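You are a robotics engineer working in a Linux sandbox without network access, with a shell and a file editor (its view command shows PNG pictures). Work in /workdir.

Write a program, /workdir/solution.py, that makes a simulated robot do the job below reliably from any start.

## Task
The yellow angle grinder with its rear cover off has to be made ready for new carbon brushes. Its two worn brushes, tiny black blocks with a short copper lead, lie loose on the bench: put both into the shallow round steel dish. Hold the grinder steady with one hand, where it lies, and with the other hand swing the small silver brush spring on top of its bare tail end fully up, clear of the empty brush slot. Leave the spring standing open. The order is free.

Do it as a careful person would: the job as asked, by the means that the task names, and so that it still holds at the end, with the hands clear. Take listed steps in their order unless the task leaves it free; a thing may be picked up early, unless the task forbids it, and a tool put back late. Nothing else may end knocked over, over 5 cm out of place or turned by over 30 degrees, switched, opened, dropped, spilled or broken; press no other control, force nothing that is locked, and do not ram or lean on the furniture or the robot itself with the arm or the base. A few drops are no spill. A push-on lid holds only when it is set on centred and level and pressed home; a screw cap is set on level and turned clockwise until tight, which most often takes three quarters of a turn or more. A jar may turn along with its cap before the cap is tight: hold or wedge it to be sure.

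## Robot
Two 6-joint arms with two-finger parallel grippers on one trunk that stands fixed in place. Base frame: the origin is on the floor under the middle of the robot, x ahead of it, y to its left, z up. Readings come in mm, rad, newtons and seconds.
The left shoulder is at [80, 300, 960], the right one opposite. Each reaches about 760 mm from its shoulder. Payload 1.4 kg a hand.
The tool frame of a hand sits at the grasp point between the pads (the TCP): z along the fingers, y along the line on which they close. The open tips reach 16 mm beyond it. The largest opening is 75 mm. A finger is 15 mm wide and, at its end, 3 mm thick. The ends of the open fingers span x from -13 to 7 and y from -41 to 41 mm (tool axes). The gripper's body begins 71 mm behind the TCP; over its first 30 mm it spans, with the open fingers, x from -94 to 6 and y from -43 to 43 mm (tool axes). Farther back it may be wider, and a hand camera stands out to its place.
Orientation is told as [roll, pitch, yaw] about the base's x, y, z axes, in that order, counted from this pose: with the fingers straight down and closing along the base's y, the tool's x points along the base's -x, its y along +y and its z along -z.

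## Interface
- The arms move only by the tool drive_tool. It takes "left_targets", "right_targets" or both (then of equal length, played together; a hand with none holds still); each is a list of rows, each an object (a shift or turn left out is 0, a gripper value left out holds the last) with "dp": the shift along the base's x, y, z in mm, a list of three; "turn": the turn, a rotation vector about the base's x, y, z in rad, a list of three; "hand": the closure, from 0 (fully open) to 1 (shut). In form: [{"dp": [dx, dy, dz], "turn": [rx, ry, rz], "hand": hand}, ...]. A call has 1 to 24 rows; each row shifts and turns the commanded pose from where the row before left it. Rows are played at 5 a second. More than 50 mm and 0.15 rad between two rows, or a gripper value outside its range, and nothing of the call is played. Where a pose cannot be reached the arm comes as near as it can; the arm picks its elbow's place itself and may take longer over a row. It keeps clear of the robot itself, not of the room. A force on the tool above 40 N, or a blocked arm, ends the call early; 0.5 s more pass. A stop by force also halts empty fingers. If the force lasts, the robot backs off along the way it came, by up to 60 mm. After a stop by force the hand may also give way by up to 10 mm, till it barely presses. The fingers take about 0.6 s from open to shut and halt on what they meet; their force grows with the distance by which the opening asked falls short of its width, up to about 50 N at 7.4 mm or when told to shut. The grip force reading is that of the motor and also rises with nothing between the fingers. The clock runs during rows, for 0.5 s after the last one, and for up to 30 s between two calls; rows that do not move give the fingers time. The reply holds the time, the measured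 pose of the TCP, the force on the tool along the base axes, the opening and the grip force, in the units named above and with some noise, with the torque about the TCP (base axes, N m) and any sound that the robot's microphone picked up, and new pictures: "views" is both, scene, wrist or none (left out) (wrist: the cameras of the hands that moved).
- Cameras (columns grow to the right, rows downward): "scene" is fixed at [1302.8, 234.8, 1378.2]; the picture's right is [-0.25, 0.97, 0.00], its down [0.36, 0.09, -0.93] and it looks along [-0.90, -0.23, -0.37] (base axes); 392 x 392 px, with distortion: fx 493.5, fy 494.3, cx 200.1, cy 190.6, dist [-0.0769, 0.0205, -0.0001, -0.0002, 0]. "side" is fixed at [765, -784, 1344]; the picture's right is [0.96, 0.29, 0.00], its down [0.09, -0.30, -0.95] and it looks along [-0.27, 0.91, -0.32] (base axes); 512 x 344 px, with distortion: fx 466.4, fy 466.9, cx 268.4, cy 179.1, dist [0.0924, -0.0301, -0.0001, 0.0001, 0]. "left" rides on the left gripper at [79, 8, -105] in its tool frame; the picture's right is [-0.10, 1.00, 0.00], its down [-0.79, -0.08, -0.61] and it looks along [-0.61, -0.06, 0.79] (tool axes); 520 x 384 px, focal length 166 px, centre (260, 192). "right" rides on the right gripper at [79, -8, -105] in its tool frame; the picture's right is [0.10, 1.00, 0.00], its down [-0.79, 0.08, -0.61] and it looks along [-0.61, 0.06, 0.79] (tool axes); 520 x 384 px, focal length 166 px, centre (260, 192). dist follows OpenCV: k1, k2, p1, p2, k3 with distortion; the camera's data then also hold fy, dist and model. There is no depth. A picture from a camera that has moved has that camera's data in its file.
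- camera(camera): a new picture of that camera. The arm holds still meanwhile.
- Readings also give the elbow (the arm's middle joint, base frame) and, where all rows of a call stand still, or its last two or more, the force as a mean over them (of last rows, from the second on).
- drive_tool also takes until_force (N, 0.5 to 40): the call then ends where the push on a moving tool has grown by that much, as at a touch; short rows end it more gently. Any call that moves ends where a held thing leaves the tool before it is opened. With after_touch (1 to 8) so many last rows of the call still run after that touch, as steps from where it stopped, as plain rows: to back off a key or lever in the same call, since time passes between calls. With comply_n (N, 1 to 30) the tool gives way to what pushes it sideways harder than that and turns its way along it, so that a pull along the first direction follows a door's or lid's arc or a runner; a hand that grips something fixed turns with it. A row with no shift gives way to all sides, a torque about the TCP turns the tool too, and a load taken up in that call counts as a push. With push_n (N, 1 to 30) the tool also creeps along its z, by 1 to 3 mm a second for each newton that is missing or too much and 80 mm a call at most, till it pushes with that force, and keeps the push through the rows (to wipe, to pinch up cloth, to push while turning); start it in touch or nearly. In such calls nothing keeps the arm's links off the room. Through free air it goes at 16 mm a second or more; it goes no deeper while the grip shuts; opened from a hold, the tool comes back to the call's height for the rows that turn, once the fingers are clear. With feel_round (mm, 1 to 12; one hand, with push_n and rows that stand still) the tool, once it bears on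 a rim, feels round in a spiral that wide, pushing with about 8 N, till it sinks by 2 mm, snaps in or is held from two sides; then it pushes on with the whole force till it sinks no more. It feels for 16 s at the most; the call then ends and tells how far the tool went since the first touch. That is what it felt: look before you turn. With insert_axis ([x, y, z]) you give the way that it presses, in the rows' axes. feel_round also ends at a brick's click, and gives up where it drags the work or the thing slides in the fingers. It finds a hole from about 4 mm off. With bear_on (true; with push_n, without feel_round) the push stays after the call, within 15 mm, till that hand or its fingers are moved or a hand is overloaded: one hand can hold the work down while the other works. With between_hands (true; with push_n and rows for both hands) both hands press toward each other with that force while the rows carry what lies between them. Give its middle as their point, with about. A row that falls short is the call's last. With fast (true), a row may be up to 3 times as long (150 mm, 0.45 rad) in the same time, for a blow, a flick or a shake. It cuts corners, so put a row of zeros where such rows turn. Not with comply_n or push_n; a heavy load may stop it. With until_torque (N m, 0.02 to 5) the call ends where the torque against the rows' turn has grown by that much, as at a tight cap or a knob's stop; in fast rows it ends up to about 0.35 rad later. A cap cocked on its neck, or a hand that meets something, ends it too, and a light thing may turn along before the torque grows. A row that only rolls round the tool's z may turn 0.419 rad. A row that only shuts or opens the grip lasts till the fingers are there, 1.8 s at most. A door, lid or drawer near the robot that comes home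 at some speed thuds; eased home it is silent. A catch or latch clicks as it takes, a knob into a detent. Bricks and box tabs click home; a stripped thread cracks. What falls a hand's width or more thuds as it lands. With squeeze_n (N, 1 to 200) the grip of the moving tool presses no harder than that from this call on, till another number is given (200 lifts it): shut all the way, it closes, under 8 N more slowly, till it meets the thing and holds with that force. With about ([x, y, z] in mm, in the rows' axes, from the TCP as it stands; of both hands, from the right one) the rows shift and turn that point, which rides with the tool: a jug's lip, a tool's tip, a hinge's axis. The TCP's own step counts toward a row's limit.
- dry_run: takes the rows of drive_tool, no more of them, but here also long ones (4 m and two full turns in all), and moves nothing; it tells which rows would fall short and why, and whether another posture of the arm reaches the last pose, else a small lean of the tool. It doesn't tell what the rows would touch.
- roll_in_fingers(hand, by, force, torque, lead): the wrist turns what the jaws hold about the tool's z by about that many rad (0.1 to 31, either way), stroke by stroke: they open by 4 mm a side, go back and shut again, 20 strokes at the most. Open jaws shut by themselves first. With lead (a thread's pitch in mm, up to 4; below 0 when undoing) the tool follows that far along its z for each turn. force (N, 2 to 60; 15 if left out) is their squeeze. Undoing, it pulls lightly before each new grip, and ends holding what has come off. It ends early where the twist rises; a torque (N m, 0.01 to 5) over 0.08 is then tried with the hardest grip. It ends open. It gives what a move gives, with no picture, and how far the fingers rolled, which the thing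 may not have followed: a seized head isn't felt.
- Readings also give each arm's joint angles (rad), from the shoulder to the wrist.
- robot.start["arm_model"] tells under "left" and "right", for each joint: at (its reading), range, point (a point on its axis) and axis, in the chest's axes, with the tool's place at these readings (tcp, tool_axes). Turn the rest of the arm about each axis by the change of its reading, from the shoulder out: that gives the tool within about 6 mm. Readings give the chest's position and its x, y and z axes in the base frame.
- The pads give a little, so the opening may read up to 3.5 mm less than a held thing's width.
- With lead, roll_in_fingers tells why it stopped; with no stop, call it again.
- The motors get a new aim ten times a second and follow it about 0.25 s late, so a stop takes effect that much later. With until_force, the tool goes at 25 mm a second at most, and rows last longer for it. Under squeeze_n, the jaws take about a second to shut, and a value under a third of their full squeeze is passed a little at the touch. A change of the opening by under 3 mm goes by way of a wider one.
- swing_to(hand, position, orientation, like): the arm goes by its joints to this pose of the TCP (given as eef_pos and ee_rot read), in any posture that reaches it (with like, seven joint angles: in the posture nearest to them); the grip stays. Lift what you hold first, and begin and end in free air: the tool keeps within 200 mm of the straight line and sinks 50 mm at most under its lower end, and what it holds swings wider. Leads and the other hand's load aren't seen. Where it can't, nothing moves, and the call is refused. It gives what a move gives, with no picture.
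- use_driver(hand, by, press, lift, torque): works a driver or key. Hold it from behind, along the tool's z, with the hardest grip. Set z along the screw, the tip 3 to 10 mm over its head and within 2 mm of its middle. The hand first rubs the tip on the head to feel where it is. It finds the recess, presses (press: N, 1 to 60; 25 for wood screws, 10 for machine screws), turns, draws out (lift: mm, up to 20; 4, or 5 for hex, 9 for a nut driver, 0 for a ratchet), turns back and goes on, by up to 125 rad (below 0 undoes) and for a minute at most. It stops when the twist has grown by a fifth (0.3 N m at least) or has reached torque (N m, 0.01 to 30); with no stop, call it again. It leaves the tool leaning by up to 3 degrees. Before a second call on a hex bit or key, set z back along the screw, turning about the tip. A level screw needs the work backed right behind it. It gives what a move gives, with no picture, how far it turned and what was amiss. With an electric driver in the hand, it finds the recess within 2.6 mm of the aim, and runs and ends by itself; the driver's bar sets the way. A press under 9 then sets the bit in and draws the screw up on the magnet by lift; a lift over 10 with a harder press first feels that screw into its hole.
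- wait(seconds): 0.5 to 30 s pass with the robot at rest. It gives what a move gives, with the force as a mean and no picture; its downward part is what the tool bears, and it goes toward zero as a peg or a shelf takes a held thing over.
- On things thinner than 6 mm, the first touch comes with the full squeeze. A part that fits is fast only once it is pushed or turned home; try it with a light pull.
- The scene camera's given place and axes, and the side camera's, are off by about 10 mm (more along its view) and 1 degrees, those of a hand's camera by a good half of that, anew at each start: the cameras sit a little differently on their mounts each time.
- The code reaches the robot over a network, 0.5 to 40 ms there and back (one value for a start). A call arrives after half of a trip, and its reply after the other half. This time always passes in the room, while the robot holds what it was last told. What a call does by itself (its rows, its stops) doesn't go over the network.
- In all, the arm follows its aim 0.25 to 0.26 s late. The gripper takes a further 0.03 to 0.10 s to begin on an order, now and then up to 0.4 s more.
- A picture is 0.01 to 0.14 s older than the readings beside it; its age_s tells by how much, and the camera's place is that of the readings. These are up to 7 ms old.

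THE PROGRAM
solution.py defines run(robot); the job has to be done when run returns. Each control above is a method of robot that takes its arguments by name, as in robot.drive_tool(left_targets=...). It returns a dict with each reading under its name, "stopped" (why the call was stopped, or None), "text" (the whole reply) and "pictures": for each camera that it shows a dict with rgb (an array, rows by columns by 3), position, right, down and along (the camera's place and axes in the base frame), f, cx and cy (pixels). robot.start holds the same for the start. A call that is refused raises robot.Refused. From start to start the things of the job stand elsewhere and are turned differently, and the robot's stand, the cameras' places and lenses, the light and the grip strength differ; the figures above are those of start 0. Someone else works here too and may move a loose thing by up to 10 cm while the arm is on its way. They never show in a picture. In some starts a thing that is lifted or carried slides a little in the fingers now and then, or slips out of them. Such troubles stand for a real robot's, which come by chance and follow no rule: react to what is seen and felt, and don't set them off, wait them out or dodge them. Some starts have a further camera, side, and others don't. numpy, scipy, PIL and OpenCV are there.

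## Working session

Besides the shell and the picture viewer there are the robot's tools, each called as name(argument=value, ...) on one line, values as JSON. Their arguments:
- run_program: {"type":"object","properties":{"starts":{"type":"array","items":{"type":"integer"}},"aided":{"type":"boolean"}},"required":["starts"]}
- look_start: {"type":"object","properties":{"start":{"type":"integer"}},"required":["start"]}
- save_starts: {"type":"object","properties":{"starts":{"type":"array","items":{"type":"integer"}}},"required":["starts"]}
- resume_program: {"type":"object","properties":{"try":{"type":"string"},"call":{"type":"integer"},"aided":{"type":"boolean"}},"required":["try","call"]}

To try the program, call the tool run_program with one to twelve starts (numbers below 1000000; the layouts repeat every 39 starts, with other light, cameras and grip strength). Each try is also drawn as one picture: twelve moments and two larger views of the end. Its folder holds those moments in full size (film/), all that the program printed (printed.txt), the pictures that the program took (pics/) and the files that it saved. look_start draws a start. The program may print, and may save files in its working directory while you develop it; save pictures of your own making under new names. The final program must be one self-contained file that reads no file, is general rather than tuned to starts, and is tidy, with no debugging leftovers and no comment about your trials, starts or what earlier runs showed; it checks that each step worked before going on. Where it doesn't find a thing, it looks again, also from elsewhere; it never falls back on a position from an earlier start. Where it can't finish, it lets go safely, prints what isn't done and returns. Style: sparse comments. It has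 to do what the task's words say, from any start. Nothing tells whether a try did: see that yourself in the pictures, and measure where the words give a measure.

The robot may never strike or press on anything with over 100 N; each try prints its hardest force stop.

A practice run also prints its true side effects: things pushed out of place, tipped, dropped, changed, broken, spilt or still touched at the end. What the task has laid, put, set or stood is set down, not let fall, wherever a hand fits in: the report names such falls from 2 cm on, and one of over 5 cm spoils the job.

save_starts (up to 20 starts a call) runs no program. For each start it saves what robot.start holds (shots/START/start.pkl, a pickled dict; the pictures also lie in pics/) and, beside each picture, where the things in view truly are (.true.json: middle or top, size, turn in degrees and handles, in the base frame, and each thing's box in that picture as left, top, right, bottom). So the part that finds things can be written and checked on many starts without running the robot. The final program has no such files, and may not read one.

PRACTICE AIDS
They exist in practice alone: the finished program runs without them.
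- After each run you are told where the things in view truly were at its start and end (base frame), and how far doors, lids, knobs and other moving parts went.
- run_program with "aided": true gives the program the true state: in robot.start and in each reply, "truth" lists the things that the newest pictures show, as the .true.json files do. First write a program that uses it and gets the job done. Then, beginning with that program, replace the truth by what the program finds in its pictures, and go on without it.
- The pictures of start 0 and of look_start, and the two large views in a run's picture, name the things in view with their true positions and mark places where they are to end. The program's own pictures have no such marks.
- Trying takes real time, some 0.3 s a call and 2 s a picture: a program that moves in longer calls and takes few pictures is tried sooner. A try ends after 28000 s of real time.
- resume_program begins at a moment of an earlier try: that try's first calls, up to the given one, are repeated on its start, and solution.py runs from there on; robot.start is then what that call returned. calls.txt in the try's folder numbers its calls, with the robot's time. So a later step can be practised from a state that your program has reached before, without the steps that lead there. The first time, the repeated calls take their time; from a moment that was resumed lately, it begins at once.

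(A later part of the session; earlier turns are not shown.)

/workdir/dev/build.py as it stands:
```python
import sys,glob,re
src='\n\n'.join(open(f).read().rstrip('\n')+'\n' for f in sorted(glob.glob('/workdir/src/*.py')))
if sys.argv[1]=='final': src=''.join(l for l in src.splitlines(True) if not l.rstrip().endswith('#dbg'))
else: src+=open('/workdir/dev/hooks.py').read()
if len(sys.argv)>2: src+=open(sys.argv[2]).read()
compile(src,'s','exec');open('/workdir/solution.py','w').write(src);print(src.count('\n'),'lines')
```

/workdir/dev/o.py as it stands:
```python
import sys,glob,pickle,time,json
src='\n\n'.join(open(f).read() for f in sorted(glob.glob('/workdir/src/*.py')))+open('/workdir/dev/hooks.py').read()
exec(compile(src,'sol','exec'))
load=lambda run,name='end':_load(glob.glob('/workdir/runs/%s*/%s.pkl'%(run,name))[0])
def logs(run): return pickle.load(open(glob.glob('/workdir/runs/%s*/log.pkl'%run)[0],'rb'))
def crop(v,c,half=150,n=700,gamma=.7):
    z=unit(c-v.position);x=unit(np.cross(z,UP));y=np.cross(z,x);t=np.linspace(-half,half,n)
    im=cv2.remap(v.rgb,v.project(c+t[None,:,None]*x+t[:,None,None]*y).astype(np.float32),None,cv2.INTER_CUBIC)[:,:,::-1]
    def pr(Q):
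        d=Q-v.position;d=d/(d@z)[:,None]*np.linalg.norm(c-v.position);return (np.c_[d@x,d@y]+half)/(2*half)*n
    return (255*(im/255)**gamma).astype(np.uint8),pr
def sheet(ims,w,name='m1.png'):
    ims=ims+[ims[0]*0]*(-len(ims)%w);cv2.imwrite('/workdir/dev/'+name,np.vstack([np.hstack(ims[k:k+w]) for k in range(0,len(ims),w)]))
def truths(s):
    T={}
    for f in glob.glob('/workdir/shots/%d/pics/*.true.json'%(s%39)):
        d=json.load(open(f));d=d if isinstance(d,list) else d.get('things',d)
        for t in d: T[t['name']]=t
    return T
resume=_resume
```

```bash
cd /workdir; cat src/g_spring.py; sed -n 255,345p src/a_core.py
```

```text
# ---------------------------------------------------------------- the spring

def plan_hold(rig, arm, grinder):
    """A pose of the open hand astride the gear head, with its camera toward the tail."""
    along, about = grid(np.arange(0, 0.75, 0.05), np.arange(-0.6, 0.61, 0.03)).T
    tilt = Rotation.from_euler("YX", np.c_[about, -along]).as_matrix()
    rotation = grinder_axes(grinder[3]) @ tilt @ attitude(np.pi / 2, 0)
    position = np.broadcast_to(on_grinder(grinder, [HEAD_GRIP])[0], (len(along), 3))
    margin = np.minimum(arm.inverse(position, rotation)[1], arm.inverse(position - 45 * rotation[..., 2], rotation)[1])
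    gaps = np.minimum(*rig.clearances(arm, position, rotation, MAX_OPENING))[:, FINGER_SPHERES:].min(1)
    cost = np.abs(about) + 0.3 * np.abs(along - 0.4) - 2 * np.minimum(margin, 0.1)
    cost[(margin < 0.02) | (gaps < 8)] = np.inf
    if np.isinf(cost.min()):
        raise Failure("the gear head is out of reach")
    return position[0], rotation[cost.argmin()]


def sight_grinder(rig, arm):
    """The grinder's pose as this arm sees its body; it is sought anew if it is not where it was."""
    room = rig.room
    for distances, extent in (((110, 260), 55), ((200, 380), 120)):
        views = rig.inspect(arm, on_grinder(room.grinder, [[-5, 80, 0]])[0], 3, distances, extent, steepness=0.9)
        if len(views) < 2:
            continue
        pose, fit = climb(lambda poses: body_score(views, poses, 2.5), room.grinder, [4, 4, 1, 0.04])
        print("body", pose - room.grinder, "%.2f" % fit)  #dbg
        if fit > 0.35 and np.linalg.norm(pose - room.grinder) < 12:
            return pose
        pose, fit = find_grinder(views, Area(room.grinder - 280, room.grinder + 280, 5), room.bench)
        print("body anew", pose - room.grinder, "%.2f" % fit)  #dbg
        if fit > 0.35:
            room.grinder = pose
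            return pose
    raise Failure("the grinder is not to be seen")


def hold_grinder(rig, arm):
    """Grip the gear head where it lies."""
    for attempt in range(4):
        rig.drive(arm, [], opening=MAX_OPENING, rest=3)
        grinder = sight_grinder(rig, arm)
        position, rotation = plan_hold(rig, arm, grinder)
        above = position - 50 * rotation[:, 2]
        if not rig.travel(arm, arm.inverse(above, rotation)[0]):
            continue
        rig.settle(arm, above, np.zeros(3), 1.5)
        view = rig.look(arm)
        pose, fit = climb(lambda poses: body_score([view], poses, 4), grinder, [5, 5, 0, 0])
        print("above %.2f" % fit, pose - grinder, end=" ")  #dbg
        if fit < 0.15 - 0.04 * attempt or np.linalg.norm(pose - grinder) > 7 + attempt:
            continue
        if rig.glide(arm, position, rotation) and rig.settle(arm, position, np.zeros(3), 2) < 8:
            rig.drive(arm, [], opening=0, rest=7, squeeze_n=20)
            print("hold", arm.pose()[0] - position, arm.force, arm.opening, rig.reply[arm.name + "_finger_force"])  #dbg
            if holds_grinder(arm):
                return
        let_go(rig, arm)
    raise Failure("the gear head cannot be gripped")


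def holds_grinder(arm):
    return 40 < arm.opening < MAX_OPENING - 4


def let_go(rig, arm):
    rig.drive(arm, [], opening=MAX_OPENING, rest=5)
    position, rotation = arm.pose()
    rig.glide(arm, position - 50 * rotation[:, 2], rotation)


def plan_push(rig, arm, grinder):
    """Tool axes that lay one fingertip's edge flat across the spring's way, and the middle of that edge."""
    bearing, lean, side = grid(np.arange(0.2, 0.7, 0.05), np.arange(0.1, 1.2, 0.05), [-1, 1]).T
    rotation = grinder_axes(grinder[3]) @ attitude(bearing, lean, side * np.pi / 2) @ turn([0, 0.09, 0])
    edge = np.outer(side, [0, -PUSH_OPENING / 2, 0]) + [0, 0, 14.8]
    cost = lean + 1.5 * bearing
    for point in on_grinder(grinder, [[-12, -10, 15], [12, -9, 0]]):
        position = point - np.einsum("nij,nj->ni", rotation, edge)
        q, margin = arm.inverse(position, rotation)
        gaps = np.minimum(*rig.clearances(arm, position, rotation, PUSH_OPENING))[:, FINGER_SPHERES:].min(1)
        cost[(margin < 0.04) | (q[:, 2] < 0.7) | (gaps < 6)] = np.inf
    if np.isinf(cost.min()):
        raise Failure("the spring is out of reach")
    print("push %.2f %.2f" % (bearing[cost.argmin()], lean[cost.argmin()]), side[cost.argmin()], gaps[cost.argmin()].round(), end=" ")  #dbg
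    return rotation[cost.argmin()], edge[cost.argmin()]


def push_spring(rig, arm, angle, height, beyond):
    """Sweep a fingertip over the brush holder at this height, against the spring's tab."""
    room = rig.room
    rotation, edge = plan_push(rig, arm, room.grinder)

    def at(*point):
        return on_grinder(room.grinder, [point])[0]

    def approach(*point, **options):
        rig.glide(arm, at(*point) - rotation @ edge, rotation, **options)

    if not rig.travel(arm, arm.inverse(at(-10, -24, 22) - rotation @ edge, rotation)[0], opening=PUSH_OPENING):
        return False
    view = rig.look(arm)
    pose, fit = climb(lambda poses: tail_score([view], poses, TAIL_PATCHES), room.grinder, [2, 2, 0, 0], 7, 200)
    print("sight", pose - room.grinder, "%.2f" % fit, end=" ")  #dbg
    if fit < 0.55:
        return False
    room.grinder = pose

    level = height + FINGERTIP_THICKNESS * abs(rotation[2, 1])
    start, end = SPRING_LENGTH * np.cos(SPRING_SHUT + angle) - 4.5, PUSH_END + beyond
    approach(start, -10, 14)
    approach(start, -10, level + 1, step=4)
    rig.settle(arm, at(start, -10, level), edge)
    print("level %.1f" % level, end=" ")  #dbg
    farthest, stalled, riding = -np.inf, 0, 0
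    for _ in range(60):
        x, y, z = (arm.locate(edge) - room.grinder[:3]) @ grinder_axes(room.grinder[3])
        TRACE('%.1f,%.1f,%.1f' % (x, y, z))  #dbg
        riding = riding + 1 if z > level + 1.2 else 0
        if x > end or max(stalled, riding) > 6:
            break
        ahead = 0 if abs(z - level) > 1.2 else min(2, end + 1 - x)
        farthest, stalled = (x, 0) if x > farthest + 0.4 else (farthest, stalled + (ahead > 0))
        if not rig.nudge(arm, at(x + ahead, np.interp(x, [0, 6], [-9.7, -8.5]), level) - arm.locate(edge), edge):
            break
    print("end %.1f,%.1f,%.1f after" % (x, y, z), _)  #dbg
    approach(x - 1, y, 30)
    return True


def watch_spring(rig, arm):
    """Place the grinder by close looks at its tail; return the spring's angle, or 0 if that is unclear."""
    room = rig.room
    for doubt in (4, 6, 9):
        views = rig.inspect(arm, on_grinder(room.grinder, [[-4, -8, 0]])[0], 3, (60, 200), 25, bias=(0, -0.4, 0.3))
        if len(views) > 1:
            pose, fit = fit_tail(views, room.grinder, doubt)
            print("watch", pose - room.grinder, "%.2f" % fit, "%.0f %.2f" % tuple(np.array(spring_angle(views, pose)) * [57.3, 1]))  #dbg
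            KEEP(views, pose, fit)  #dbg
            if fit > 0.7:
                room.grinder = pose
                angle, clarity = spring_angle(views, pose)
                return angle if clarity > 0.2 else 0
        room.grinder = sight_grinder(rig, arm)
    raise Failure("the brush holder is not to be seen")


def swing_spring(rig, arm, holder):
    """Push from high up first, since a finger too low would catch on the holder."""
    angle, height, beyond = 0, 0.8, 0.0
    for _ in range(8):
        if not holds_grinder(holder):
            return
        pushed = push_spring(rig, arm, angle if angle > 0.3 else 0, height, beyond)
        before, angle = angle, watch_spring(rig, arm)
        if pushed and angle > SPRING_OPEN:
            return
        if pushed and angle - before < 0.3:
            height = max(height - 1.2, -3)
        elif pushed:
            height, beyond = height - 0.6, beyond + 1


def open_spring(rig):
    head = on_grinder(rig.room.grinder, [HEAD_GRIP])[0]
    arm = rig.take_arm(lambda a: a.reach(rig.room.grinder[:3]) - a.reach(head))
    holder = rig.other(arm)
    watch_spring(rig, arm)
    for _ in range(2):
        rig.park(arm)
        hold_grinder(rig, holder)
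        MARK("held")  #dbg
        try:
            swing_spring(rig, arm, holder)
        finally:
            let_go(rig, holder)
        rig.park(holder)
        if watch_spring(rig, arm) > SPRING_OPEN:
            return
    raise Failure("it does not follow the finger")
# ------------------------------------------------- pictures and calibration

class View:
    """A picture of a hand camera and the place it was taken from."""

    def __init__(self, arm, picture):
        self.arm, self.rgb, self.f, self.centre = arm, picture["rgb"], arm.focal, arm.centre
        self.q, self.opening, self.errors = arm.q + arm.play, arm.opening, arm.errors(arm.q)
        self.play = np.zeros(6)
        self.place()
        self.free = arm.free_mask(arm.opening)
        self.light = np.log(self.rgb.astype(np.float32).mean(2) + 10)

    def yellow(self):
        red, green, blue = cv2.split(self.rgb.astype(np.float32))
        return np.clip((np.minimum(red, 1.4 * green) - blue) / (red + 25) * 4 - 1.2, 0, 1)

    def contrast(self):
        """For each material, how much more like it each pixel is than its surroundings."""
        ratio = np.log((self.rgb + np.float32(10)) / (cv2.medianBlur(self.rgb, 41) + np.float32(10)))
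        # Red plastic would pass for copper and brass.
        redness = (self.rgb[..., 0] + 10.0) / (self.rgb[..., 1] + 10.0)
        red = redness > 1.35 * np.median(redness)
        plastic = ndimage.binary_dilation(ndimage.binary_erosion(red, iterations=3), iterations=12, mask=red)
        ratio[ndimage.binary_dilation(plastic, iterations=2)] = 0
        return {name: (ratio @ np.float32(weights)).clip(*limits) for name, (weights, limits) in MATERIALS.items()}

    def foreign(self):
        """How surely each pixel shows something other than the bench around it."""
        small = cv2.resize(self.rgb, None, fx=0.25, fy=0.25, interpolation=cv2.INTER_AREA)
        bench = cv2.resize(cv2.medianBlur(small, 25), self.rgb.shape[1::-1])
        ratio = np.log((cv2.GaussianBlur(self.rgb.astype(np.float32), (0, 0), 0.6) + 4) / (bench + 4.0))
        blue, bright = ratio[..., 2] - ratio[..., 0], ratio.mean(2)
        sign = np.max([blue / 0.16, -blue / 0.35, np.abs(bright) / 0.8], 0).clip(0, 1)
        return ndimage.grey_closing(sign.astype(np.float32), 3)

    def place(self):
        """Update the pose; return its derivatives by the joints' play and by the calibration."""
        arm = self.arm
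        self.tool_position, self.tool_rotation, points, axes = arm.forward(self.q + self.errors @ arm.calibration + self.play)
        place, lens = arm.lens()
        self.position = self.tool_position + self.tool_rotation @ place
        self.rotation = self.tool_rotation @ lens
        by_joint = np.vstack([np.cross(axes, self.position - points).T, axes.T])
        by_calibration = by_joint @ self.errors
        by_calibration[:3, 12:15], by_calibration[3:, 15:18] = self.tool_rotation, self.rotation
        return by_joint, by_calibration

    def project(self, points):
        local = (points - self.position) @ self.rotation
        depth = np.maximum(local[..., 2:], 1e-3)
        return local[..., :2] / depth * self.f + self.centre

    def rays(self, pixels):
        plane = (pixels - self.centre) / self.f
        return unit(np.concatenate([plane, np.ones_like(plane[..., :1])], -1) @ self.rotation.T)

    def sample(self, points, image=None):
        """Values of the picture at these points, and whether each point is in sight."""
        pixels = self.project(points).astype(np.float32)
        flat = pixels.reshape(-1, 2)
        padded = np.pad(flat, ((0, -len(flat) % 1024), (0, 0))).reshape(-1, 1024, 2)
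        image = self.rgb if image is None else image
        values = cv2.remap(image, padded, None, cv2.INTER_LINEAR, borderMode=cv2.BORDER_REPLICATE)
        seen = cv2.remap(self.free, padded, None, cv2.INTER_LINEAR).ravel()[:len(flat)] == 255
        values = values.reshape((-1,) + image.shape[2:])[:len(flat)]
        return values.reshape(pixels.shape[:-1] + image.shape[2:]), seen.reshape(pixels.shape[:-1])

    def shows(self, points, material):
        return np.multiply(*self.sample(points, self.contrast[material]))

    def on_plane(self, image, area, height):
        """The picture as it falls on a level area (rows along x), and where that area is in sight."""
        (x, y), step = area.corner, area.step
        to_room = np.array([[0, step, x], [step, 0, y], [0, 0, height]]) - np.outer(self.position, UP)
        lens = np.array([[self.f, 0, self.centre[0]], [0, self.f, self.centre[1]], [0, 0, 1]])
        warp = lens @ self.rotation.T @ to_room
        values, free = (cv2.warpPerspective(i, warp, area.shape[::-1], flags=cv2.INTER_LINEAR | cv2.WARP_INVERSE_MAP)
                        for i in (image, self.free))
        rows, columns = np.ogrid[:area.shape[0], :area.shape[1]]
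        return values, (free == 255) & (warp[2, 0] * columns + warp[2, 1] * rows + warp[2, 2] > 15)


class Area:
    """A grid of cells over the bench."""

    def __init__(self, low, high, step):
        self.corner, self.step = np.array(low[:2], float), step
```

```bash
cd /workdir; ls runs | tail -12; grep -h -o "\[0\.[0-9]* bulk 0\.[3-9][0-9]* copper [0-9.]* block [0-9.]*\] gold [-0-9.]* *\(close [0-9.]*\)\?" runs/08[89]*/dbg.txt runs/09*/dbg.txt | sort | uniq | head -40
```

```text
086_start367
086_start368
086_start369
086_start519
087_start369
088_start369
089_start369
090_start364
091_start519
092_start519
093_start519
094_start519
[0.23 bulk 0.31 copper 0.02 block 0.83] gold -0.08 close 0.00
[0.25 bulk 0.51 copper 0.03 block 0.98] gold -0.07 
[0.26 bulk 0.78 copper 0.06 block 1.00] gold 0.12 close 0.00
[0.35 bulk 0.68 copper 0.06 block 1.00] gold 0.48 close 0.00
[0.38 bulk 0.35 copper 0.33 block 1.00] gold 0.49 close 0.38
[0.40 bulk 0.44 copper 0.23 block 0.97] gold 0.20 close 0.00
[0.41 bulk 0.32 copper 0.24 block 0.75] gold 0.09 close 0.03
[0.43 bulk 0.46 copper 0.05 block 1.00] gold 0.49 close 0.00
[0.46 bulk 0.58 copper 0.02 block 1.00] gold 0.42 close 0.00
[0.50 bulk 0.45 copper 0.03 block 0.95] gold 0.48 close 0.00
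[0.51 bulk 0.60 copper 0.07 block 0.81] gold 0.53 close 0.00
[0.58 bulk 0.48 copper 0.03 block 0.79] gold 0.52 close 0.00
[0.59 bulk 0.62 copper 0.05 block 1.00] gold 0.52 close 0.00
[0.60 bulk 0.62 copper 0.04 block 1.00] gold 0.52 close 0.00
[0.61 bulk 0.61 copper 0.07 block 1.00] gold 0.43 close 0.00
[0.65 bulk 0.73 copper 0.06 block 1.00] gold 0.42 close 0.00
[0.74 bulk 0.78 copper 0.14 block 1.00] gold 0.54 close 0.00
```

```bash
cd /workdir; python dev/build.py dev; cp -r src dev/src_v9; cat dev/hooks.py; cat dev/verf.py
```

```text
1778 lines


# ---- development hooks
import pickle as _pk, copy as _copy
np.set_printoptions(precision=1, suppress=True, linewidth=200)
class _Rec:
    def __init__(s, robot):
        s.r = robot; s.start = robot.start; s.Refused = robot.Refused; s.log = [robot.start]; s.calls = [None]
    def __getattr__(s, n):
        f = getattr(s.r, n)
        def g(**kw):
            r = f(**kw); s.log.append(r); s.calls.append((n, kw))
            if r["stopped"] or "out of reach" in r["text"]: print("[call %d: %s]" % (len(s.log) - 1, r["stopped"] or "reach"), end=" ")
            return r
        return g
_D = {"keep": [], "trace": []}
def _plain(o):
    if isinstance(o, (Arm, View, Area, Survey, Room, Rig)):
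        if id(o) not in _D["memo"]:
            d = _D["memo"][id(o)] = {"__class__": type(o).__name__}
            d.update({k: _plain(v) for k, v in o.__dict__.items() if k not in ("robot", "sift", "yellow", "contrast", "foreign", "light", "reply")})
        return _D["memo"][id(o)]
    if type(o) in (list, tuple): return type(o)(_plain(x) for x in o)
    return o
def _dump(o, name):
    _D["memo"] = {}
    _pk.dump(_plain(o), open(name, "wb"))
def KEEP(*a): _D["keep"].append(a)
def SNAP(rig, arm):
    if "snaps" in _D: _D["snaps"].append(rig.look(arm))
def TRACE(t): _D["trace"].append("%d:%s" % (len(_D["rig"].robot.log) - 1, t))
def MARK(name, rig=None):
    if rig: _D["rig"] = rig; return
    print("<%s call %d>" % (name, len(_D["rig"].robot.log) - 1))
    if name.startswith("brush"):
        if _D.get("save"): _dump(_D["rig"], name + ".pkl")
    elif name in ("map_room", "held"): _dump(_D["rig"], name + ".pkl")
def _finish(rec):
    _dump([_D["rig"], _D["keep"], _D["trace"]], "end.pkl")
    _pk.dump(([{k: v for k, v in r.items() if k != "pictures"} for r in rec.log], rec.calls), open("log.pkl", "wb"))
_run = run
def run(robot):
    import contextlib, io, re
    rec = _Rec(robot); out = io.StringIO()
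    try:
        with contextlib.redirect_stdout(out): _run(rec)
    finally:
        t = out.getvalue(); open("dbg.txt", "w").write(t)
        print("drags %d leads %d pinches %d shut %s releases %d hold %s pushes %s watch %s" % (t.count("dragged"), t.count("lead 0") + t.count("lead 1"), t.count("pinch cost"), " ".join(re.findall(r"shut (\S+)", t)), t.count("down ["),
              " ".join(re.findall(r"hold \[.*?\] \[.*?\] (\S+)", t)), " ".join(re.findall(r"after (\d+)", t)), " ".join(re.findall(r"watch \[.*?\] \S+ (\S+)", t))), *[m[:70] for m in re.findall(r"\[call.*|Not done.*|body anew.*", t)], sep="\n")
        _finish(rec)
def _load(name, robot=None):
    memo = {}
    def back(o):
        if isinstance(o, dict) and "__class__" in o:
            if id(o) not in memo:
                x = memo[id(o)] = object.__new__(globals()[o["__class__"]])
                x.__dict__.update({k: back(v) for k, v in o.items() if k != "__class__"})
                if isinstance(x, Arm): x.calibration = np.r_[x.calibration, np.zeros(UNKNOWNS - len(x.calibration))]; x.way = np.zeros(6); x.gripping = getattr(x, "gripping", False)
                if isinstance(x, View) and not hasattr(x, 'errors'): x.errors = x.arm.errors(x.q)
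                if isinstance(x, View): x.light = np.log(x.rgb.astype(np.float32).mean(2) + 10)
                if isinstance(x, Survey): x.sift = Survey(x.arms).sift
                if isinstance(x, Rig): x.robot = robot; _D["rig"] = x
            return memo[id(o)]
        if type(o) in (list, tuple): return type(o)(back(x) for x in o)
        return o
    return back(_pk.load(open(name, "rb")))
def _resume(run, call, robot, name="stow_brushes"):
    rig = _load("/workdir/runs/%s/%s.pkl" % (run, name), robot)
    log, calls = _pk.load(open("/workdir/runs/%s/log.pkl" % run, "rb"))
    for arm in rig.arms:
        arm.read(log[0]); P, R = arm.forward(arm.q)[:2]
        for r, (n, kw) in zip(log[1:call + 1], calls[1:]):
            if n != "drive_tool": continue
            arm.read(r)
            for row in kw.get(arm.name + "_targets", []): P, R = P + row["dp"], turn(row.get("turn", [0, 0, 0])) @ R
            if arm.name + "_targets" in kw and (r["stopped"] or "out of reach" in r["text"]): P, R = arm.forward(arm.q)[:2]
        aim = arm.q.copy()
        for _ in range(8):
            p, r, pts, ax = arm.forward(aim)
            J = np.vstack([np.cross(ax, p - pts).T, ax.T * 300]); aim = aim + np.linalg.solve(J.T @ J + np.eye(6), J.T @ np.r_[P - p, 300 * turn_vector(R @ r.T)])
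        arm.aim = arm.home if np.abs(aim - arm.home).max() < 1e-3 else aim
    return rig
import sys,os
exec(open('/workdir/dev/o.py').read())
def mk(f):
    j=json.load(open(f));v=object.__new__(View)
    v.rgb=cv2.imread(f[:-5]+'.png')[:,:,::-1].copy();v.f=j['f'];v.centre=np.array([j['cx'],j['cy']])-.5
    v.position=np.array(j['position']);v.rotation=np.array([j[k] for k in('right','down','along')]).T;v.free=np.full(v.rgb.shape[:2],255,np.uint8)
    return v
ims=[]
for run in sys.argv[1:]:
    for d in sorted(glob.glob('/workdir/runs/%s*'%run)):
        s=int(d.split('start')[1]);G=np.array([v for k,v in truths(s)['angle grinder'].items() if 'middle' in k or 'cent' in k][0])
        pose=np.r_[G+[4,-58,12],0.]
        fs=sorted(glob.glob(d+'/pics/*.json'),key=lambda f:int(os.path.basename(f).split('_')[0]))
        R=[]
        for f in fs[-3:]:
            v=mk(f)
            g=pose+np.c_[grid(np.arange(-20,21,1.5),np.arange(-20,21,1.5),[-8,0,8],[0])]
            p,fit=climb(lambda P:tail_score([v],P,TAIL_PATCHES),g[tail_score([v],g,TAIL_PATCHES).argmax()],[1,1,1,.03],6,100)
            R.append((fit,v,p))
        R.sort(key=lambda r:-r[0])
        print(os.path.basename(d),[(round(f,2),round(np.degrees(spring_angle([v],p)[0]))) for f,v,p in R],open(d+'/printed.txt').read()[:150].strip())
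        fit,v,p=min(R[:2],key=lambda r:np.linalg.norm(r[1].position-r[2][:3])/max(.2,unit(r[1].position-r[2][:3])[2])**.5)
        c=on_grinder(p,[[-2,-6,0]])[0]
        t=np.linspace(-22,22,220)
        im=cv2.remap(v.rgb,v.project(c+t[None,:,None]*[1,0,0]-t[:,None,None]*[0,1,0]).astype(np.float32),None,cv2.INTER_CUBIC)[:,:,::-1]
        im=(255*(im/255)**.7).astype(np.uint8);cv2.putText(im,str(s),(3,14),0,.5,(0,0,255),1);ims.append(im)
sheet(ims,min(5,len(ims)))
```

run_program(starts=[560,599,411,558,400,382])

```text
start 560: the program ran to its end; ended at 785 s after 498 calls; force stops 0; side effects: none; picture: runs/095_start560/film.png
truly, at the start (base frame, mm): worn carbon brush middle [787.0, -50.0, 927.0], turned 13.0 degrees; steel parts dish middle [720.0, 68.0, 941.0], turned 4.0 degrees; used carbon brush middle [700.0, -76.0, 927.0], turned -90.0 degrees; angle grinder middle [581.0, 182.0, 959.0], turned 0.0 degrees; worn grinding disc middle [580.0, 298.0, 938.0], turned -90.0 degrees; cover screw middle [569.0, -408.0, 923.0], turned -140.0 degrees; disc guard middle [590.0, 269.0, 940.0], turned to -0.0 degrees (shut -40.0, open 40.0); rear cover middle [580.0, -241.0, 950.0], turned 1.0 degrees; spindle lock button middle [570.0, 257.0, 1002.0], slid to -0.0 (shut 0.0, open 4.0); solder spool middle [559.0, 442.0, 938.0], turned -90.0 degrees; grinder switch middle [615.0, 171.0, 963.0], slid to -0.0 (shut 0.0, open 12.0); cross-head screwdriver middle [569.0, -63.0, 928.0], turned -66.0 degrees; grinder cord middle [679.0, -331.0, 929.0]; tape lock slider middle [649.0, 434.0, 937.0], slid to 0.0 (shut 0.0, open 6.0); tape hook middle [653.0, 448.0, 937.0], slid to -0.0 (shut 0.0, open 48.0); tape measure middle [685.0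, 431.0, 937.0], turned -87.0 degrees
truly, at the end (base frame, mm): worn carbon brush middle [705.0, 109.0, 938.0], turned 22.0 degrees; steel parts dish middle [720.0, 67.0, 941.0], turned 2.0 degrees; used carbon brush middle [703.0, 57.0, 937.0], turned -93.0 degrees; angle grinder middle [581.0, 182.0, 959.0], turned 0.0 degrees; spindle lock button middle [570.0, 257.0, 1002.0], slid to -0.0 (shut 0.0, open 4.0); guard clamp lever middle [560.0, 321.0, 955.0], turned to -0.0 degrees (shut 0.0, open 70.0); worn grinding disc middle [580.0, 297.0, 938.0], turned -90.0 degrees; rear cover middle [585.0, -244.0, 950.0], turned 5.0 degrees; disc guard middle [590.0, 268.0, 940.0], turned to 0.0 degrees (shut -40.0, open 40.0); solder spool middle [559.0, 442.0, 938.0], turned -90.0 degrees; grinder switch middle [615.0, 171.0, 963.0], slid to -0.0 (shut 0.0, open 12.0); cross-head screwdriver middle [569.0, -62.0, 928.0], turned -67.0 degrees; tape lock slider middle [649.0, 434.0, 937.0], slid to 0.0 (shut 0.0, open 6.0); grinder cord middle [681.0, -329.0, 928.0]; tape hook middle [653.0, 448.0, 937.0], slid to -0.0 (shut 0.0, open 48.0); tape measure middle [685.0, 431.0, 937.0], turned -87.0 degrees
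truly, parts that move: disc guard turns from -40 (shut) to 40 (open) degrees: -0 at the start, -0 to -0 on the way, 0 at the end; spindle lock button slides from 0 (shut) to 4 (open) mm: -0 at the start, -0 to -0 on the way, -0 at the end; grinder switch slides from 0 (shut) to 12 (open) mm: -0 at the start, -0 to -0 on the way, -0 at the end; tape lock slider slides from 0 (shut) to 6 (open) mm: 0 at the start, 0 to 0 on the way, 0 at the end; tape hook slides from 0 (shut) to 48 (open) mm: -0 at the start, -0 to -0 on the way, -0 at the end; guard clamp lever turns from 0 (shut) to 70 (open) degrees: -0 at the start, -0 to -0 on the way, -0 at the end; brush box flap turns from 0 (shut) to 130 (open) degrees: -0 at the start, -0 to -0 on the way, -0 at the end; upper brush spring turns from 0 (shut) to 80 (open) degrees: 0 at the start, 0 to 80 on the way, 80 at the end
drags 6 leads 8 pinches 8 shut 6.3 5.1 releases 2 hold 58.3 pushes 19 watch 5 79 79

start 599: the program ran to its end; ended at 598 s after 407 calls; force stops 0; side effects: none; picture: runs/095_start599/film.png
truly, at the start (base frame, mm): worn carbon brush middle [787.0, -50.0, 927.0], turned 13.0 degrees; steel parts dish middle [720.0, 68.0, 941.0], turned 4.0 degrees; used carbon brush middle [700.0, -76.0, 927.0], turned -90.0 degrees; angle grinder middle [581.0, 182.0, 959.0], turned 0.0 degrees; worn grinding disc middle [580.0, 298.0, 938.0], turned -90.0 degrees; disc guard middle [590.0, 269.0, 940.0], turned to -0.0 degrees (shut -40.0, open 40.0); rear cover middle [580.0, -241.0, 950.0], turned 1.0 degrees; cover screw middle [569.0, -408.0, 923.0], turned -140.0 degrees; spindle lock button middle [570.0, 257.0, 1002.0], slid to -0.0 (shut 0.0, open 4.0); solder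 spool middle [559.0, 442.0, 938.0], turned -90.0 degrees; grinder switch middle [615.0, 171.0, 963.0], slid to -0.0 (shut 0.0, open 12.0); cross-head screwdriver middle [569.0, -63.0, 928.0], turned -66.0 degrees; grinder cord middle [679.0, -331.0, 929.0]; tape lock slider middle [649.0, 434.0, 937.0], slid to 0.0 (shut 0.0, open 6.0); tape hook middle [653.0, 448.0, 937.0], slid to -0.0 (shut 0.0, open 48.0); tape measure middle [685.0, 431.0, 937.0], turned -87.0 degrees
truly, at the end (base frame, mm): worn carbon brush middle [787.0, -50.0, 927.0], turned 13.0 degrees; steel parts dish middle [720.0, 67.0, 941.0], turned 2.0 degrees; used carbon brush middle [743.0, 73.0, 937.0], turned -47.0 degrees; angle grinder middle [581.0, 182.0, 959.0], turned 0.0 degrees; spindle lock button middle [570.0, 257.0, 1002.0], slid to -0.0 (shut 0.0, open 4.0); guard clamp lever middle [559.0, 321.0, 955.0], turned to -0.0 degrees (shut 0.0, open 70.0); worn grinding disc middle [580.0, 297.0, 938.0], turned -90.0 degrees; rear cover middle [580.0, -240.0, 950.0], turned 2.0 degrees; disc guard middle [590.0, 268.0, 940.0], turned to 0.0 degrees (shut -40.0, open 40.0); solder spool middle [559.0, 442.0, 938.0], turned -90.0 degrees; grinder switch middle [615.0, 171.0, 963.0], slid to -0.0 (shut 0.0, open 12.0); cross-head screwdriver middle [569.0, -62.0, 928.0], turned -67.0 degrees; tape lock slider middle [649.0, 434.0, 937.0], slid to 0.0 (shut 0.0, open 6.0); grinder cord middle [679.0, -330.0, 928.0]; tape hook middle [653.0, 448.0, 937.0], slid to -0.0 (shut 0.0, open 48.0); tape measure middle [685.0, 431.0, 937.0], turned -87.0 degrees
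truly, parts that move: disc guard turns from -40 (shut) to 40 (open) degrees: -0 at the start, -0 to -0 on the way, 0 at the end; spindle lock button slides from 0 (shut) to 4 (open) mm: -0 at the start, -0 to -0 on the way, -0 at the end; grinder switch slides from 0 (shut) to 12 (open) mm: -0 at the start, -0 to -0 on the way, -0 at the end; tape lock slider slides from 0 (shut) to 6 (open) mm: 0 at the start, 0 to 0 on the way, 0 at the end; tape hook slides from 0 (shut) to 48 (open) mm: -0 at the start, -0 to -0 on the way, -0 at the end; guard clamp lever turns from 0 (shut) to 70 (open) degrees: -0 at the start, -0 to -0 on the way, -0 at the end; brush box flap turns from 0 (shut) to 130 (open) degrees: -0 at the start, -0 to -0 on the way, -0 at the end; upper brush spring turns from 0 (shut) to 80 (open) degrees: 0 at the start, 0 to 80 on the way, 80 at the end
drags 0 leads 13 pinches 1 shut 6.2 releases 1 hold 57.0 pushes 18 watch 4 83 80
Not done: the brushes are not both in the dish (no further brush is to

start 411: the program ran to its end; ended at 773 s after 505 calls; force stops 0; side effects: none; picture: runs/095_start411/film.png
truly, at the start (base frame, mm): worn carbon brush middle [790.0, -69.0, 927.0], turned -113.0 degrees; steel parts dish middle [715.0, 30.0, 941.0], turned -90.0 degrees; used carbon brush middle [700.0, -126.0, 927.0], turned -90.0 degrees; angle grinder middle [581.0, 132.0, 959.0], turned 0.0 degrees; guard clamp lever middle [559.0, 271.0, 955.0], turned to -0.0 degrees (shut 0.0, open 70.0); solder spool middle [559.0, 392.0, 938.0], turned -90.0 degrees; rear cover middle [580.0, -291.0, 950.0], turned 1.0 degrees; worn grinding disc middle [580.0, 248.0, 938.0], turned -90.0 degrees; disc guard middle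 [590.0, 219.0, 940.0], turned to -0.0 degrees (shut -40.0, open 40.0); spindle lock button middle [570.0, 207.0, 1002.0], slid to -0.0 (shut 0.0, open 4.0); cover screw middle [569.0, -458.0, 923.0], turned -140.0 degrees; cross-head screwdriver middle [569.0, -113.0, 928.0], turned -66.0 degrees; tape hook middle [653.0, 398.0, 937.0], slid to -0.0 (shut 0.0, open 48.0); grinder switch middle [615.0, 121.0, 963.0], slid to -0.0 (shut 0.0, open 12.0); grinder cord middle [679.0, -381.0, 929.0]; tape measure middle [685.0, 381.0, 937.0], turned -87.0 degrees
truly, at the end (base frame, mm): worn carbon brush middle [790.0, -69.0, 927.0], turned -113.0 degrees; steel parts dish middle [715.0, 29.0, 941.0], turned -91.0 degrees; used carbon brush middle [704.0, 75.0, 937.0], turned 120.0 degrees; angle grinder middle [582.0, 132.0, 959.0], turned 1.0 degrees; spindle lock button middle [570.0, 207.0, 1002.0], slid to -0.0 (shut 0.0, open 4.0); rear cover middle [580.0, -289.0, 950.0], turned 3.0 degrees; guard clamp lever middle [558.0, 270.0, 955.0], turned to -0.0 degrees (shut 0.0, open 70.0); solder spool middle [559.0, 392.0, 938.0], turned -90.0 degrees; worn grinding disc middle [579.0, 247.0, 938.0], turned -89.0 degrees; disc guard middle [590.0, 219.0, 940.0], turned to -0.0 degrees (shut -40.0, open 40.0); cross-head screwdriver middle [569.0, -112.0, 928.0], turned -67.0 degrees; tape lock slider middle [649.0, 384.0, 937.0], slid to 0.0 (shut 0.0, open 6.0); tape hook middle [653.0, 398.0, 937.0], slid to -0.0 (shut 0.0, open 48.0); grinder switch middle [616.0, 121.0, 963.0], slid to -0.0 (shut 0.0, open 12.0); grinder cord middle [680.0, -380.0, 928.0]; tape measure middle [685.0, 381.0, 937.0], turned -87.0 degrees
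truly, parts that move: guard clamp lever turns from 0 (shut) to 70 (open) degrees: -0 at the start, -0 to -0 on the way, -0 at the end; disc guard turns from -40 (shut) to 40 (open) degrees: -0 at the start, -0 to -0 on the way, -0 at the end; spindle lock button slides from 0 (shut) to 4 (open) mm: -0 at the start, -0 to -0 on the way, -0 at the end; tape hook slides from 0 (shut) to 48 (open) mm: -0 at the start, -0 to -0 on the way, -0 at the end; grinder switch slides from 0 (shut) to 12 (open) mm: -0 at the start, -0 to -0 on the way, -0 at the end; tape lock slider slides from 0 (shut) to 6 (open) mm: 0 at the start, 0 to 0 on the way, 0 at the end; spare switch rocker turns from -10 (shut) to 10 (open) degrees: -10 at the start, -10 to -10 on the way, -10 at the end; brush box flap turns from 0 (shut) to 130 (open) degrees: -0 at the start, -0 to -0 on the way, -0 at the end
drags 0 leads 15 pinches 3 shut 6.6 releases 1 hold 58.9 pushes 23 watch 5 81 81
Not done: the brushes are not both in the dish (no further brush is to

start 558: the program ran to its end; ended at 444 s after 307 calls; force stops 0; side effects: none; picture: runs/095_start558/film.png
truly, at the start (base frame, mm): worn carbon brush middle [530.0, -139.0, 929.0], turned 105.0 degrees; steel parts dish middle [541.0, 90.0, 941.0], turned 97.0 degrees; used carbon brush middle [500.0, -76.0, 927.0], turned -90.0 degrees; angle grinder middle [381.0, 182.0, 959.0], turned 0.0 degrees; spindle lock button middle [370.0, 257.0, 1002.0], slid to -0.0 (shut 0.0, open 4.0); guard clamp lever middle [359.0, 321.0, 955.0], turned to -0.0 degrees (shut 0.0, open 70.0); worn grinding disc middle [380.0, 298.0, 938.0], turned -90.0 degrees; disc guard middle [390.0, 269.0, 940.0], turned to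 -0.0 degrees (shut -40.0, open 40.0); grinder switch middle [415.0, 171.0, 963.0], slid to -0.0 (shut 0.0, open 12.0); solder spool middle [359.0, 442.0, 938.0], turned -90.0 degrees; cover screw middle [369.0, -408.0, 923.0], turned -140.0 degrees; tape measure middle [485.0, 431.0, 937.0], turned -87.0 degrees; blue lead middle [540.0, 316.0, 921.0], turned -76.0 degrees; spare switch rocker middle [534.0, 388.0, 927.0], turned to -10.0 degrees (shut -10.0, open 10.0); spare switch middle [545.0, 390.0, 927.0], turned -80.0 degrees; rear cover middle [380.0, -241.0, 950.0], turned 1.0 degrees
truly, at the end (base frame, mm): worn carbon brush middle [581.0, 87.0, 939.0], turned 124.0 degrees; steel parts dish middle [541.0, 90.0, 941.0], turned 97.0 degrees; used carbon brush middle [545.0, 96.0, 941.0], turned -95.0 degrees; angle grinder middle [381.0, 182.0, 959.0], turned 0.0 degrees; spindle lock button middle [370.0, 257.0, 1002.0], slid to -0.0 (shut 0.0, open 4.0); guard clamp lever middle [359.0, 321.0, 955.0], turned to -0.0 degrees (shut 0.0, open 70.0); disc guard middle [390.0, 268.0, 940.0], turned to 0.0 degrees (shut -40.0, open 40.0); worn grinding disc middle [380.0, 298.0, 938.0], turned -90.0 degrees; grinder switch middle [415.0, 171.0, 963.0], slid to -0.0 (shut 0.0, open 12.0); rear cover middle [379.0, -240.0, 950.0], turned 2.0 degrees; grinder cord middle [477.0, -330.0, 928.0]; blue lead middle [540.0, 316.0, 921.0], turned -76.0 degrees; tape lock slider middle [449.0, 434.0, 937.0], slid to 0.0 (shut 0.0, open 6.0); spare switch rocker middle [534.0, 388.0, 927.0], turned to -10.0 degrees (shut -10.0, open 10.0); tape measure middle [485.0, 431.0, 937.0], turned -87.0 degrees; spare switch middle [545.0, 390.0, 927.0], turned -80.0 degrees
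truly, parts that move: spindle lock button slides from 0 (shut) to 4 (open) mm: -0 at the start, -0 to -0 on the way, -0 at the end; guard clamp lever turns from 0 (shut) to 70 (open) degrees: -0 at the start, -0 to -0 on the way, -0 at the end; disc guard turns from -40 (shut) to 40 (open) degrees: -0 at the start, -0 to -0 on the way, 0 at the end; grinder switch slides from 0 (shut) to 12 (open) mm: -0 at the start, -0 to -0 on the way, -0 at the end; spare switch rocker turns from -10 (shut) to 10 (open) degrees: -10 at the start, -10 to -10 on the way, -10 at the end; brush box flap turns from 0 (shut) to 130 (open) degrees: -0 at the start, -0 to -0 on the way, -0 at the end; upper brush spring turns from 0 (shut) to 80 (open) degrees: 0 at the start, 0 to 80 on the way, 80 at the end; combination pliers handle turns from 0 (shut) to 32 (open) degrees: 0 at the start, 0 to 0 on the way, 0 at the end
drags 0 leads 3 pinches 2 shut 4.8 4.2 releases 2 hold 54.9 pushes 18 watch 8 82 80

start 400: the program ran to its end; ended at 396 s after 272 calls; force stops 0; side effects: none; picture: runs/095_start400/film.png
truly, at the start (base frame, mm): worn carbon brush middle [546.0, -50.0, 927.0], turned -85.0 degrees; steel parts dish middle [534.0, 73.0, 941.0], turned 91.0 degrees; used carbon brush middle [500.0, -76.0, 927.0], turned -90.0 degrees; angle grinder middle [381.0, 182.0, 959.0], turned 0.0 degrees; spindle lock button middle [370.0, 257.0, 1002.0], slid to -0.0 (shut 0.0, open 4.0); guard clamp lever middle [359.0, 321.0, 955.0], turned to -0.0 degrees (shut 0.0, open 70.0); worn grinding disc middle [380.0, 298.0, 938.0], turned -90.0 degrees; disc guard middle [390.0, 269.0, 940.0], turned to -0.0 degrees (shut -40.0, open 40.0); solder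 spool middle [359.0, 442.0, 938.0], turned -90.0 degrees; grinder switch middle [415.0, 171.0, 963.0], slid to -0.0 (shut 0.0, open 12.0); tape measure middle [485.0, 431.0, 937.0], turned -87.0 degrees; blue lead middle [540.0, 316.0, 921.0], turned -76.0 degrees; spare switch middle [545.0, 390.0, 927.0], turned -80.0 degrees; rear cover middle [380.0, -241.0, 950.0], turned 1.0 degrees; steel rod middle [503.0, -457.0, 923.0], turned -96.0 degrees; grinder cord middle [479.0, -331.0, 929.0]
truly, at the end (base frame, mm): worn carbon brush middle [528.0, 42.0, 939.0], turned -54.0 degrees; steel parts dish middle [534.0, 73.0, 941.0], turned 91.0 degrees; used carbon brush middle [537.0, 76.0, 941.0], turned -92.0 degrees; angle grinder middle [381.0, 182.0, 959.0], turned 0.0 degrees; spindle lock button middle [370.0, 257.0, 1002.0], slid to -0.0 (shut 0.0, open 4.0); guard clamp lever middle [359.0, 321.0, 955.0], turned to -0.0 degrees (shut 0.0, open 70.0); disc guard middle [390.0, 268.0, 940.0], turned to -0.0 degrees (shut -40.0, open 40.0); worn grinding disc middle [380.0, 298.0, 938.0], turned -90.0 degrees; rear cover middle [380.0, -241.0, 950.0], turned 1.0 degrees; grinder cord middle [479.0, -331.0, 929.0]; grinder switch middle [415.0, 171.0, 963.0], slid to -0.0 (shut 0.0, open 12.0); blue lead middle [540.0, 316.0, 921.0], turned -76.0 degrees; tape lock slider middle [449.0, 434.0, 937.0], slid to 0.0 (shut 0.0, open 6.0); tape measure middle [485.0, 431.0, 937.0], turned -87.0 degrees; cover screw middle [369.0, -408.0, 923.0], turned -140.0 degrees; tape hook middle [453.0, 448.0, 937.0], slid to -0.0 (shut 0.0, open 48.0)
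truly, parts that move: spindle lock button slides from 0 (shut) to 4 (open) mm: -0 at the start, -0 to -0 on the way, -0 at the end; guard clamp lever turns from 0 (shut) to 70 (open) degrees: -0 at the start, -0 to -0 on the way, -0 at the end; disc guard turns from -40 (shut) to 40 (open) degrees: -0 at the start, -0 to -0 on the way, -0 at the end; grinder switch slides from 0 (shut) to 12 (open) mm: -0 at the start, -0 to -0 on the way, -0 at the end; brush box flap turns from 0 (shut) to 130 (open) degrees: -0 at the start, -0 to -0 on the way, -0 at the end; upper brush spring turns from 0 (shut) to 80 (open) degrees: 0 at the start, 0 to 80 on the way, 80 at the end; spare switch rocker turns from -10 (shut) to 10 (open) degrees: -10 at the start, -10 to -10 on the way, -10 at the end; combination pliers handle turns from 0 (shut) to 32 (open) degrees: 0 at the start, 0 to 0 on the way, 0 at the end
drags 0 leads 2 pinches 2 shut 5.1 3.9 releases 2 hold 54.5 pushes 13 watch 6 78 78

start 382: the program ran to its end; ended at 547 s after 357 calls; force stops 0; side effects: none; picture: runs/095_start382/film.png
truly, at the start (base frame, mm): worn carbon brush middle [598.0, -202.0, 927.0], turned -25.0 degrees; steel parts dish middle [677.0, 32.0, 941.0], turned 88.0 degrees; used carbon brush middle [650.0, -126.0, 927.0], turned -90.0 degrees; angle grinder middle [531.0, 132.0, 959.0], turned 0.0 degrees; solder spool middle [509.0, 392.0, 938.0], turned -90.0 degrees; rear cover middle [530.0, -291.0, 950.0], turned 1.0 degrees; worn grinding disc middle [530.0, 248.0, 938.0], turned -90.0 degrees; disc guard middle [540.0, 219.0, 940.0], turned to -0.0 degrees (shut -40.0, open 40.0); spindle lock button middle [520.0, 207.0, 1002.0], slid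 to -0.0 (shut 0.0, open 4.0); cover screw middle [519.0, -458.0, 923.0], turned -140.0 degrees; cross-head screwdriver middle [519.0, -113.0, 928.0], turned -66.0 degrees; tape lock slider middle [599.0, 384.0, 937.0], slid to 0.0 (shut 0.0, open 6.0); grinder switch middle [565.0, 121.0, 963.0], slid to -0.0 (shut 0.0, open 12.0); grinder cord middle [629.0, -381.0, 929.0]; tape measure middle [635.0, 381.0, 937.0], turned -87.0 degrees; side handle middle [464.0, 610.0, 941.0], turned 172.0 degrees
truly, at the end (base frame, mm): worn carbon brush middle [691.0, 6.0, 939.0], turned 66.0 degrees; steel parts dish middle [677.0, 30.0, 941.0], turned 85.0 degrees; used carbon brush middle [686.0, 42.0, 941.0], turned -122.0 degrees; angle grinder middle [531.0, 132.0, 959.0], turned 0.0 degrees; spindle lock button middle [520.0, 207.0, 1002.0], slid to -0.0 (shut 0.0, open 4.0); guard clamp lever middle [510.0, 271.0, 955.0], turned to -0.0 degrees (shut 0.0, open 70.0); rear cover middle [530.0, -291.0, 950.0], turned 1.0 degrees; worn grinding disc middle [530.0, 248.0, 938.0], turned -90.0 degrees; solder spool middle [509.0, 392.0, 938.0], turned -90.0 degrees; disc guard middle [540.0, 218.0, 940.0], turned to -0.0 degrees (shut -40.0, open 40.0); tape lock slider middle [599.0, 384.0, 937.0], slid to 0.0 (shut 0.0, open 6.0); cross-head screwdriver middle [519.0, -113.0, 928.0], turned -66.0 degrees; tape hook middle [603.0, 398.0, 937.0], slid to -0.0 (shut 0.0, open 48.0); cover screw middle [519.0, -458.0, 923.0], turned -140.0 degrees; grinder switch middle [565.0, 121.0, 963.0], slid to -0.0 (shut 0.0, open 12.0); tape measure middle [635.0, 381.0, 937.0], turned -87.0 degrees
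truly, parts that move: disc guard turns from -40 (shut) to 40 (open) degrees: -0 at the start, -0 to -0 on the way, -0 at the end; spindle lock button slides from 0 (shut) to 4 (open) mm: -0 at the start, -0 to -0 on the way, -0 at the end; tape lock slider slides from 0 (shut) to 6 (open) mm: 0 at the start, 0 to 0 on the way, 0 at the end; grinder switch slides from 0 (shut) to 12 (open) mm: -0 at the start, -0 to -0 on the way, -0 at the end; guard clamp lever turns from 0 (shut) to 70 (open) degrees: -0 at the start, -0 to -0 on the way, -0 at the end; tape hook slides from 0 (shut) to 48 (open) mm: -0 at the start, -0 to -0 on the way, -0 at the end; brush box flap turns from 0 (shut) to 130 (open) degrees: -0 at the start, -0 to -0 on the way, -0 at the end; spare switch rocker turns from -10 (shut) to 10 (open) degrees: -10 at the start, -10 to -10 on the way, -10 at the end
drags 0 leads 3 pinches 2 shut 4.3 4.2 releases 2 hold 55.7 pushes 21 17 watch 2 4 78 78
```

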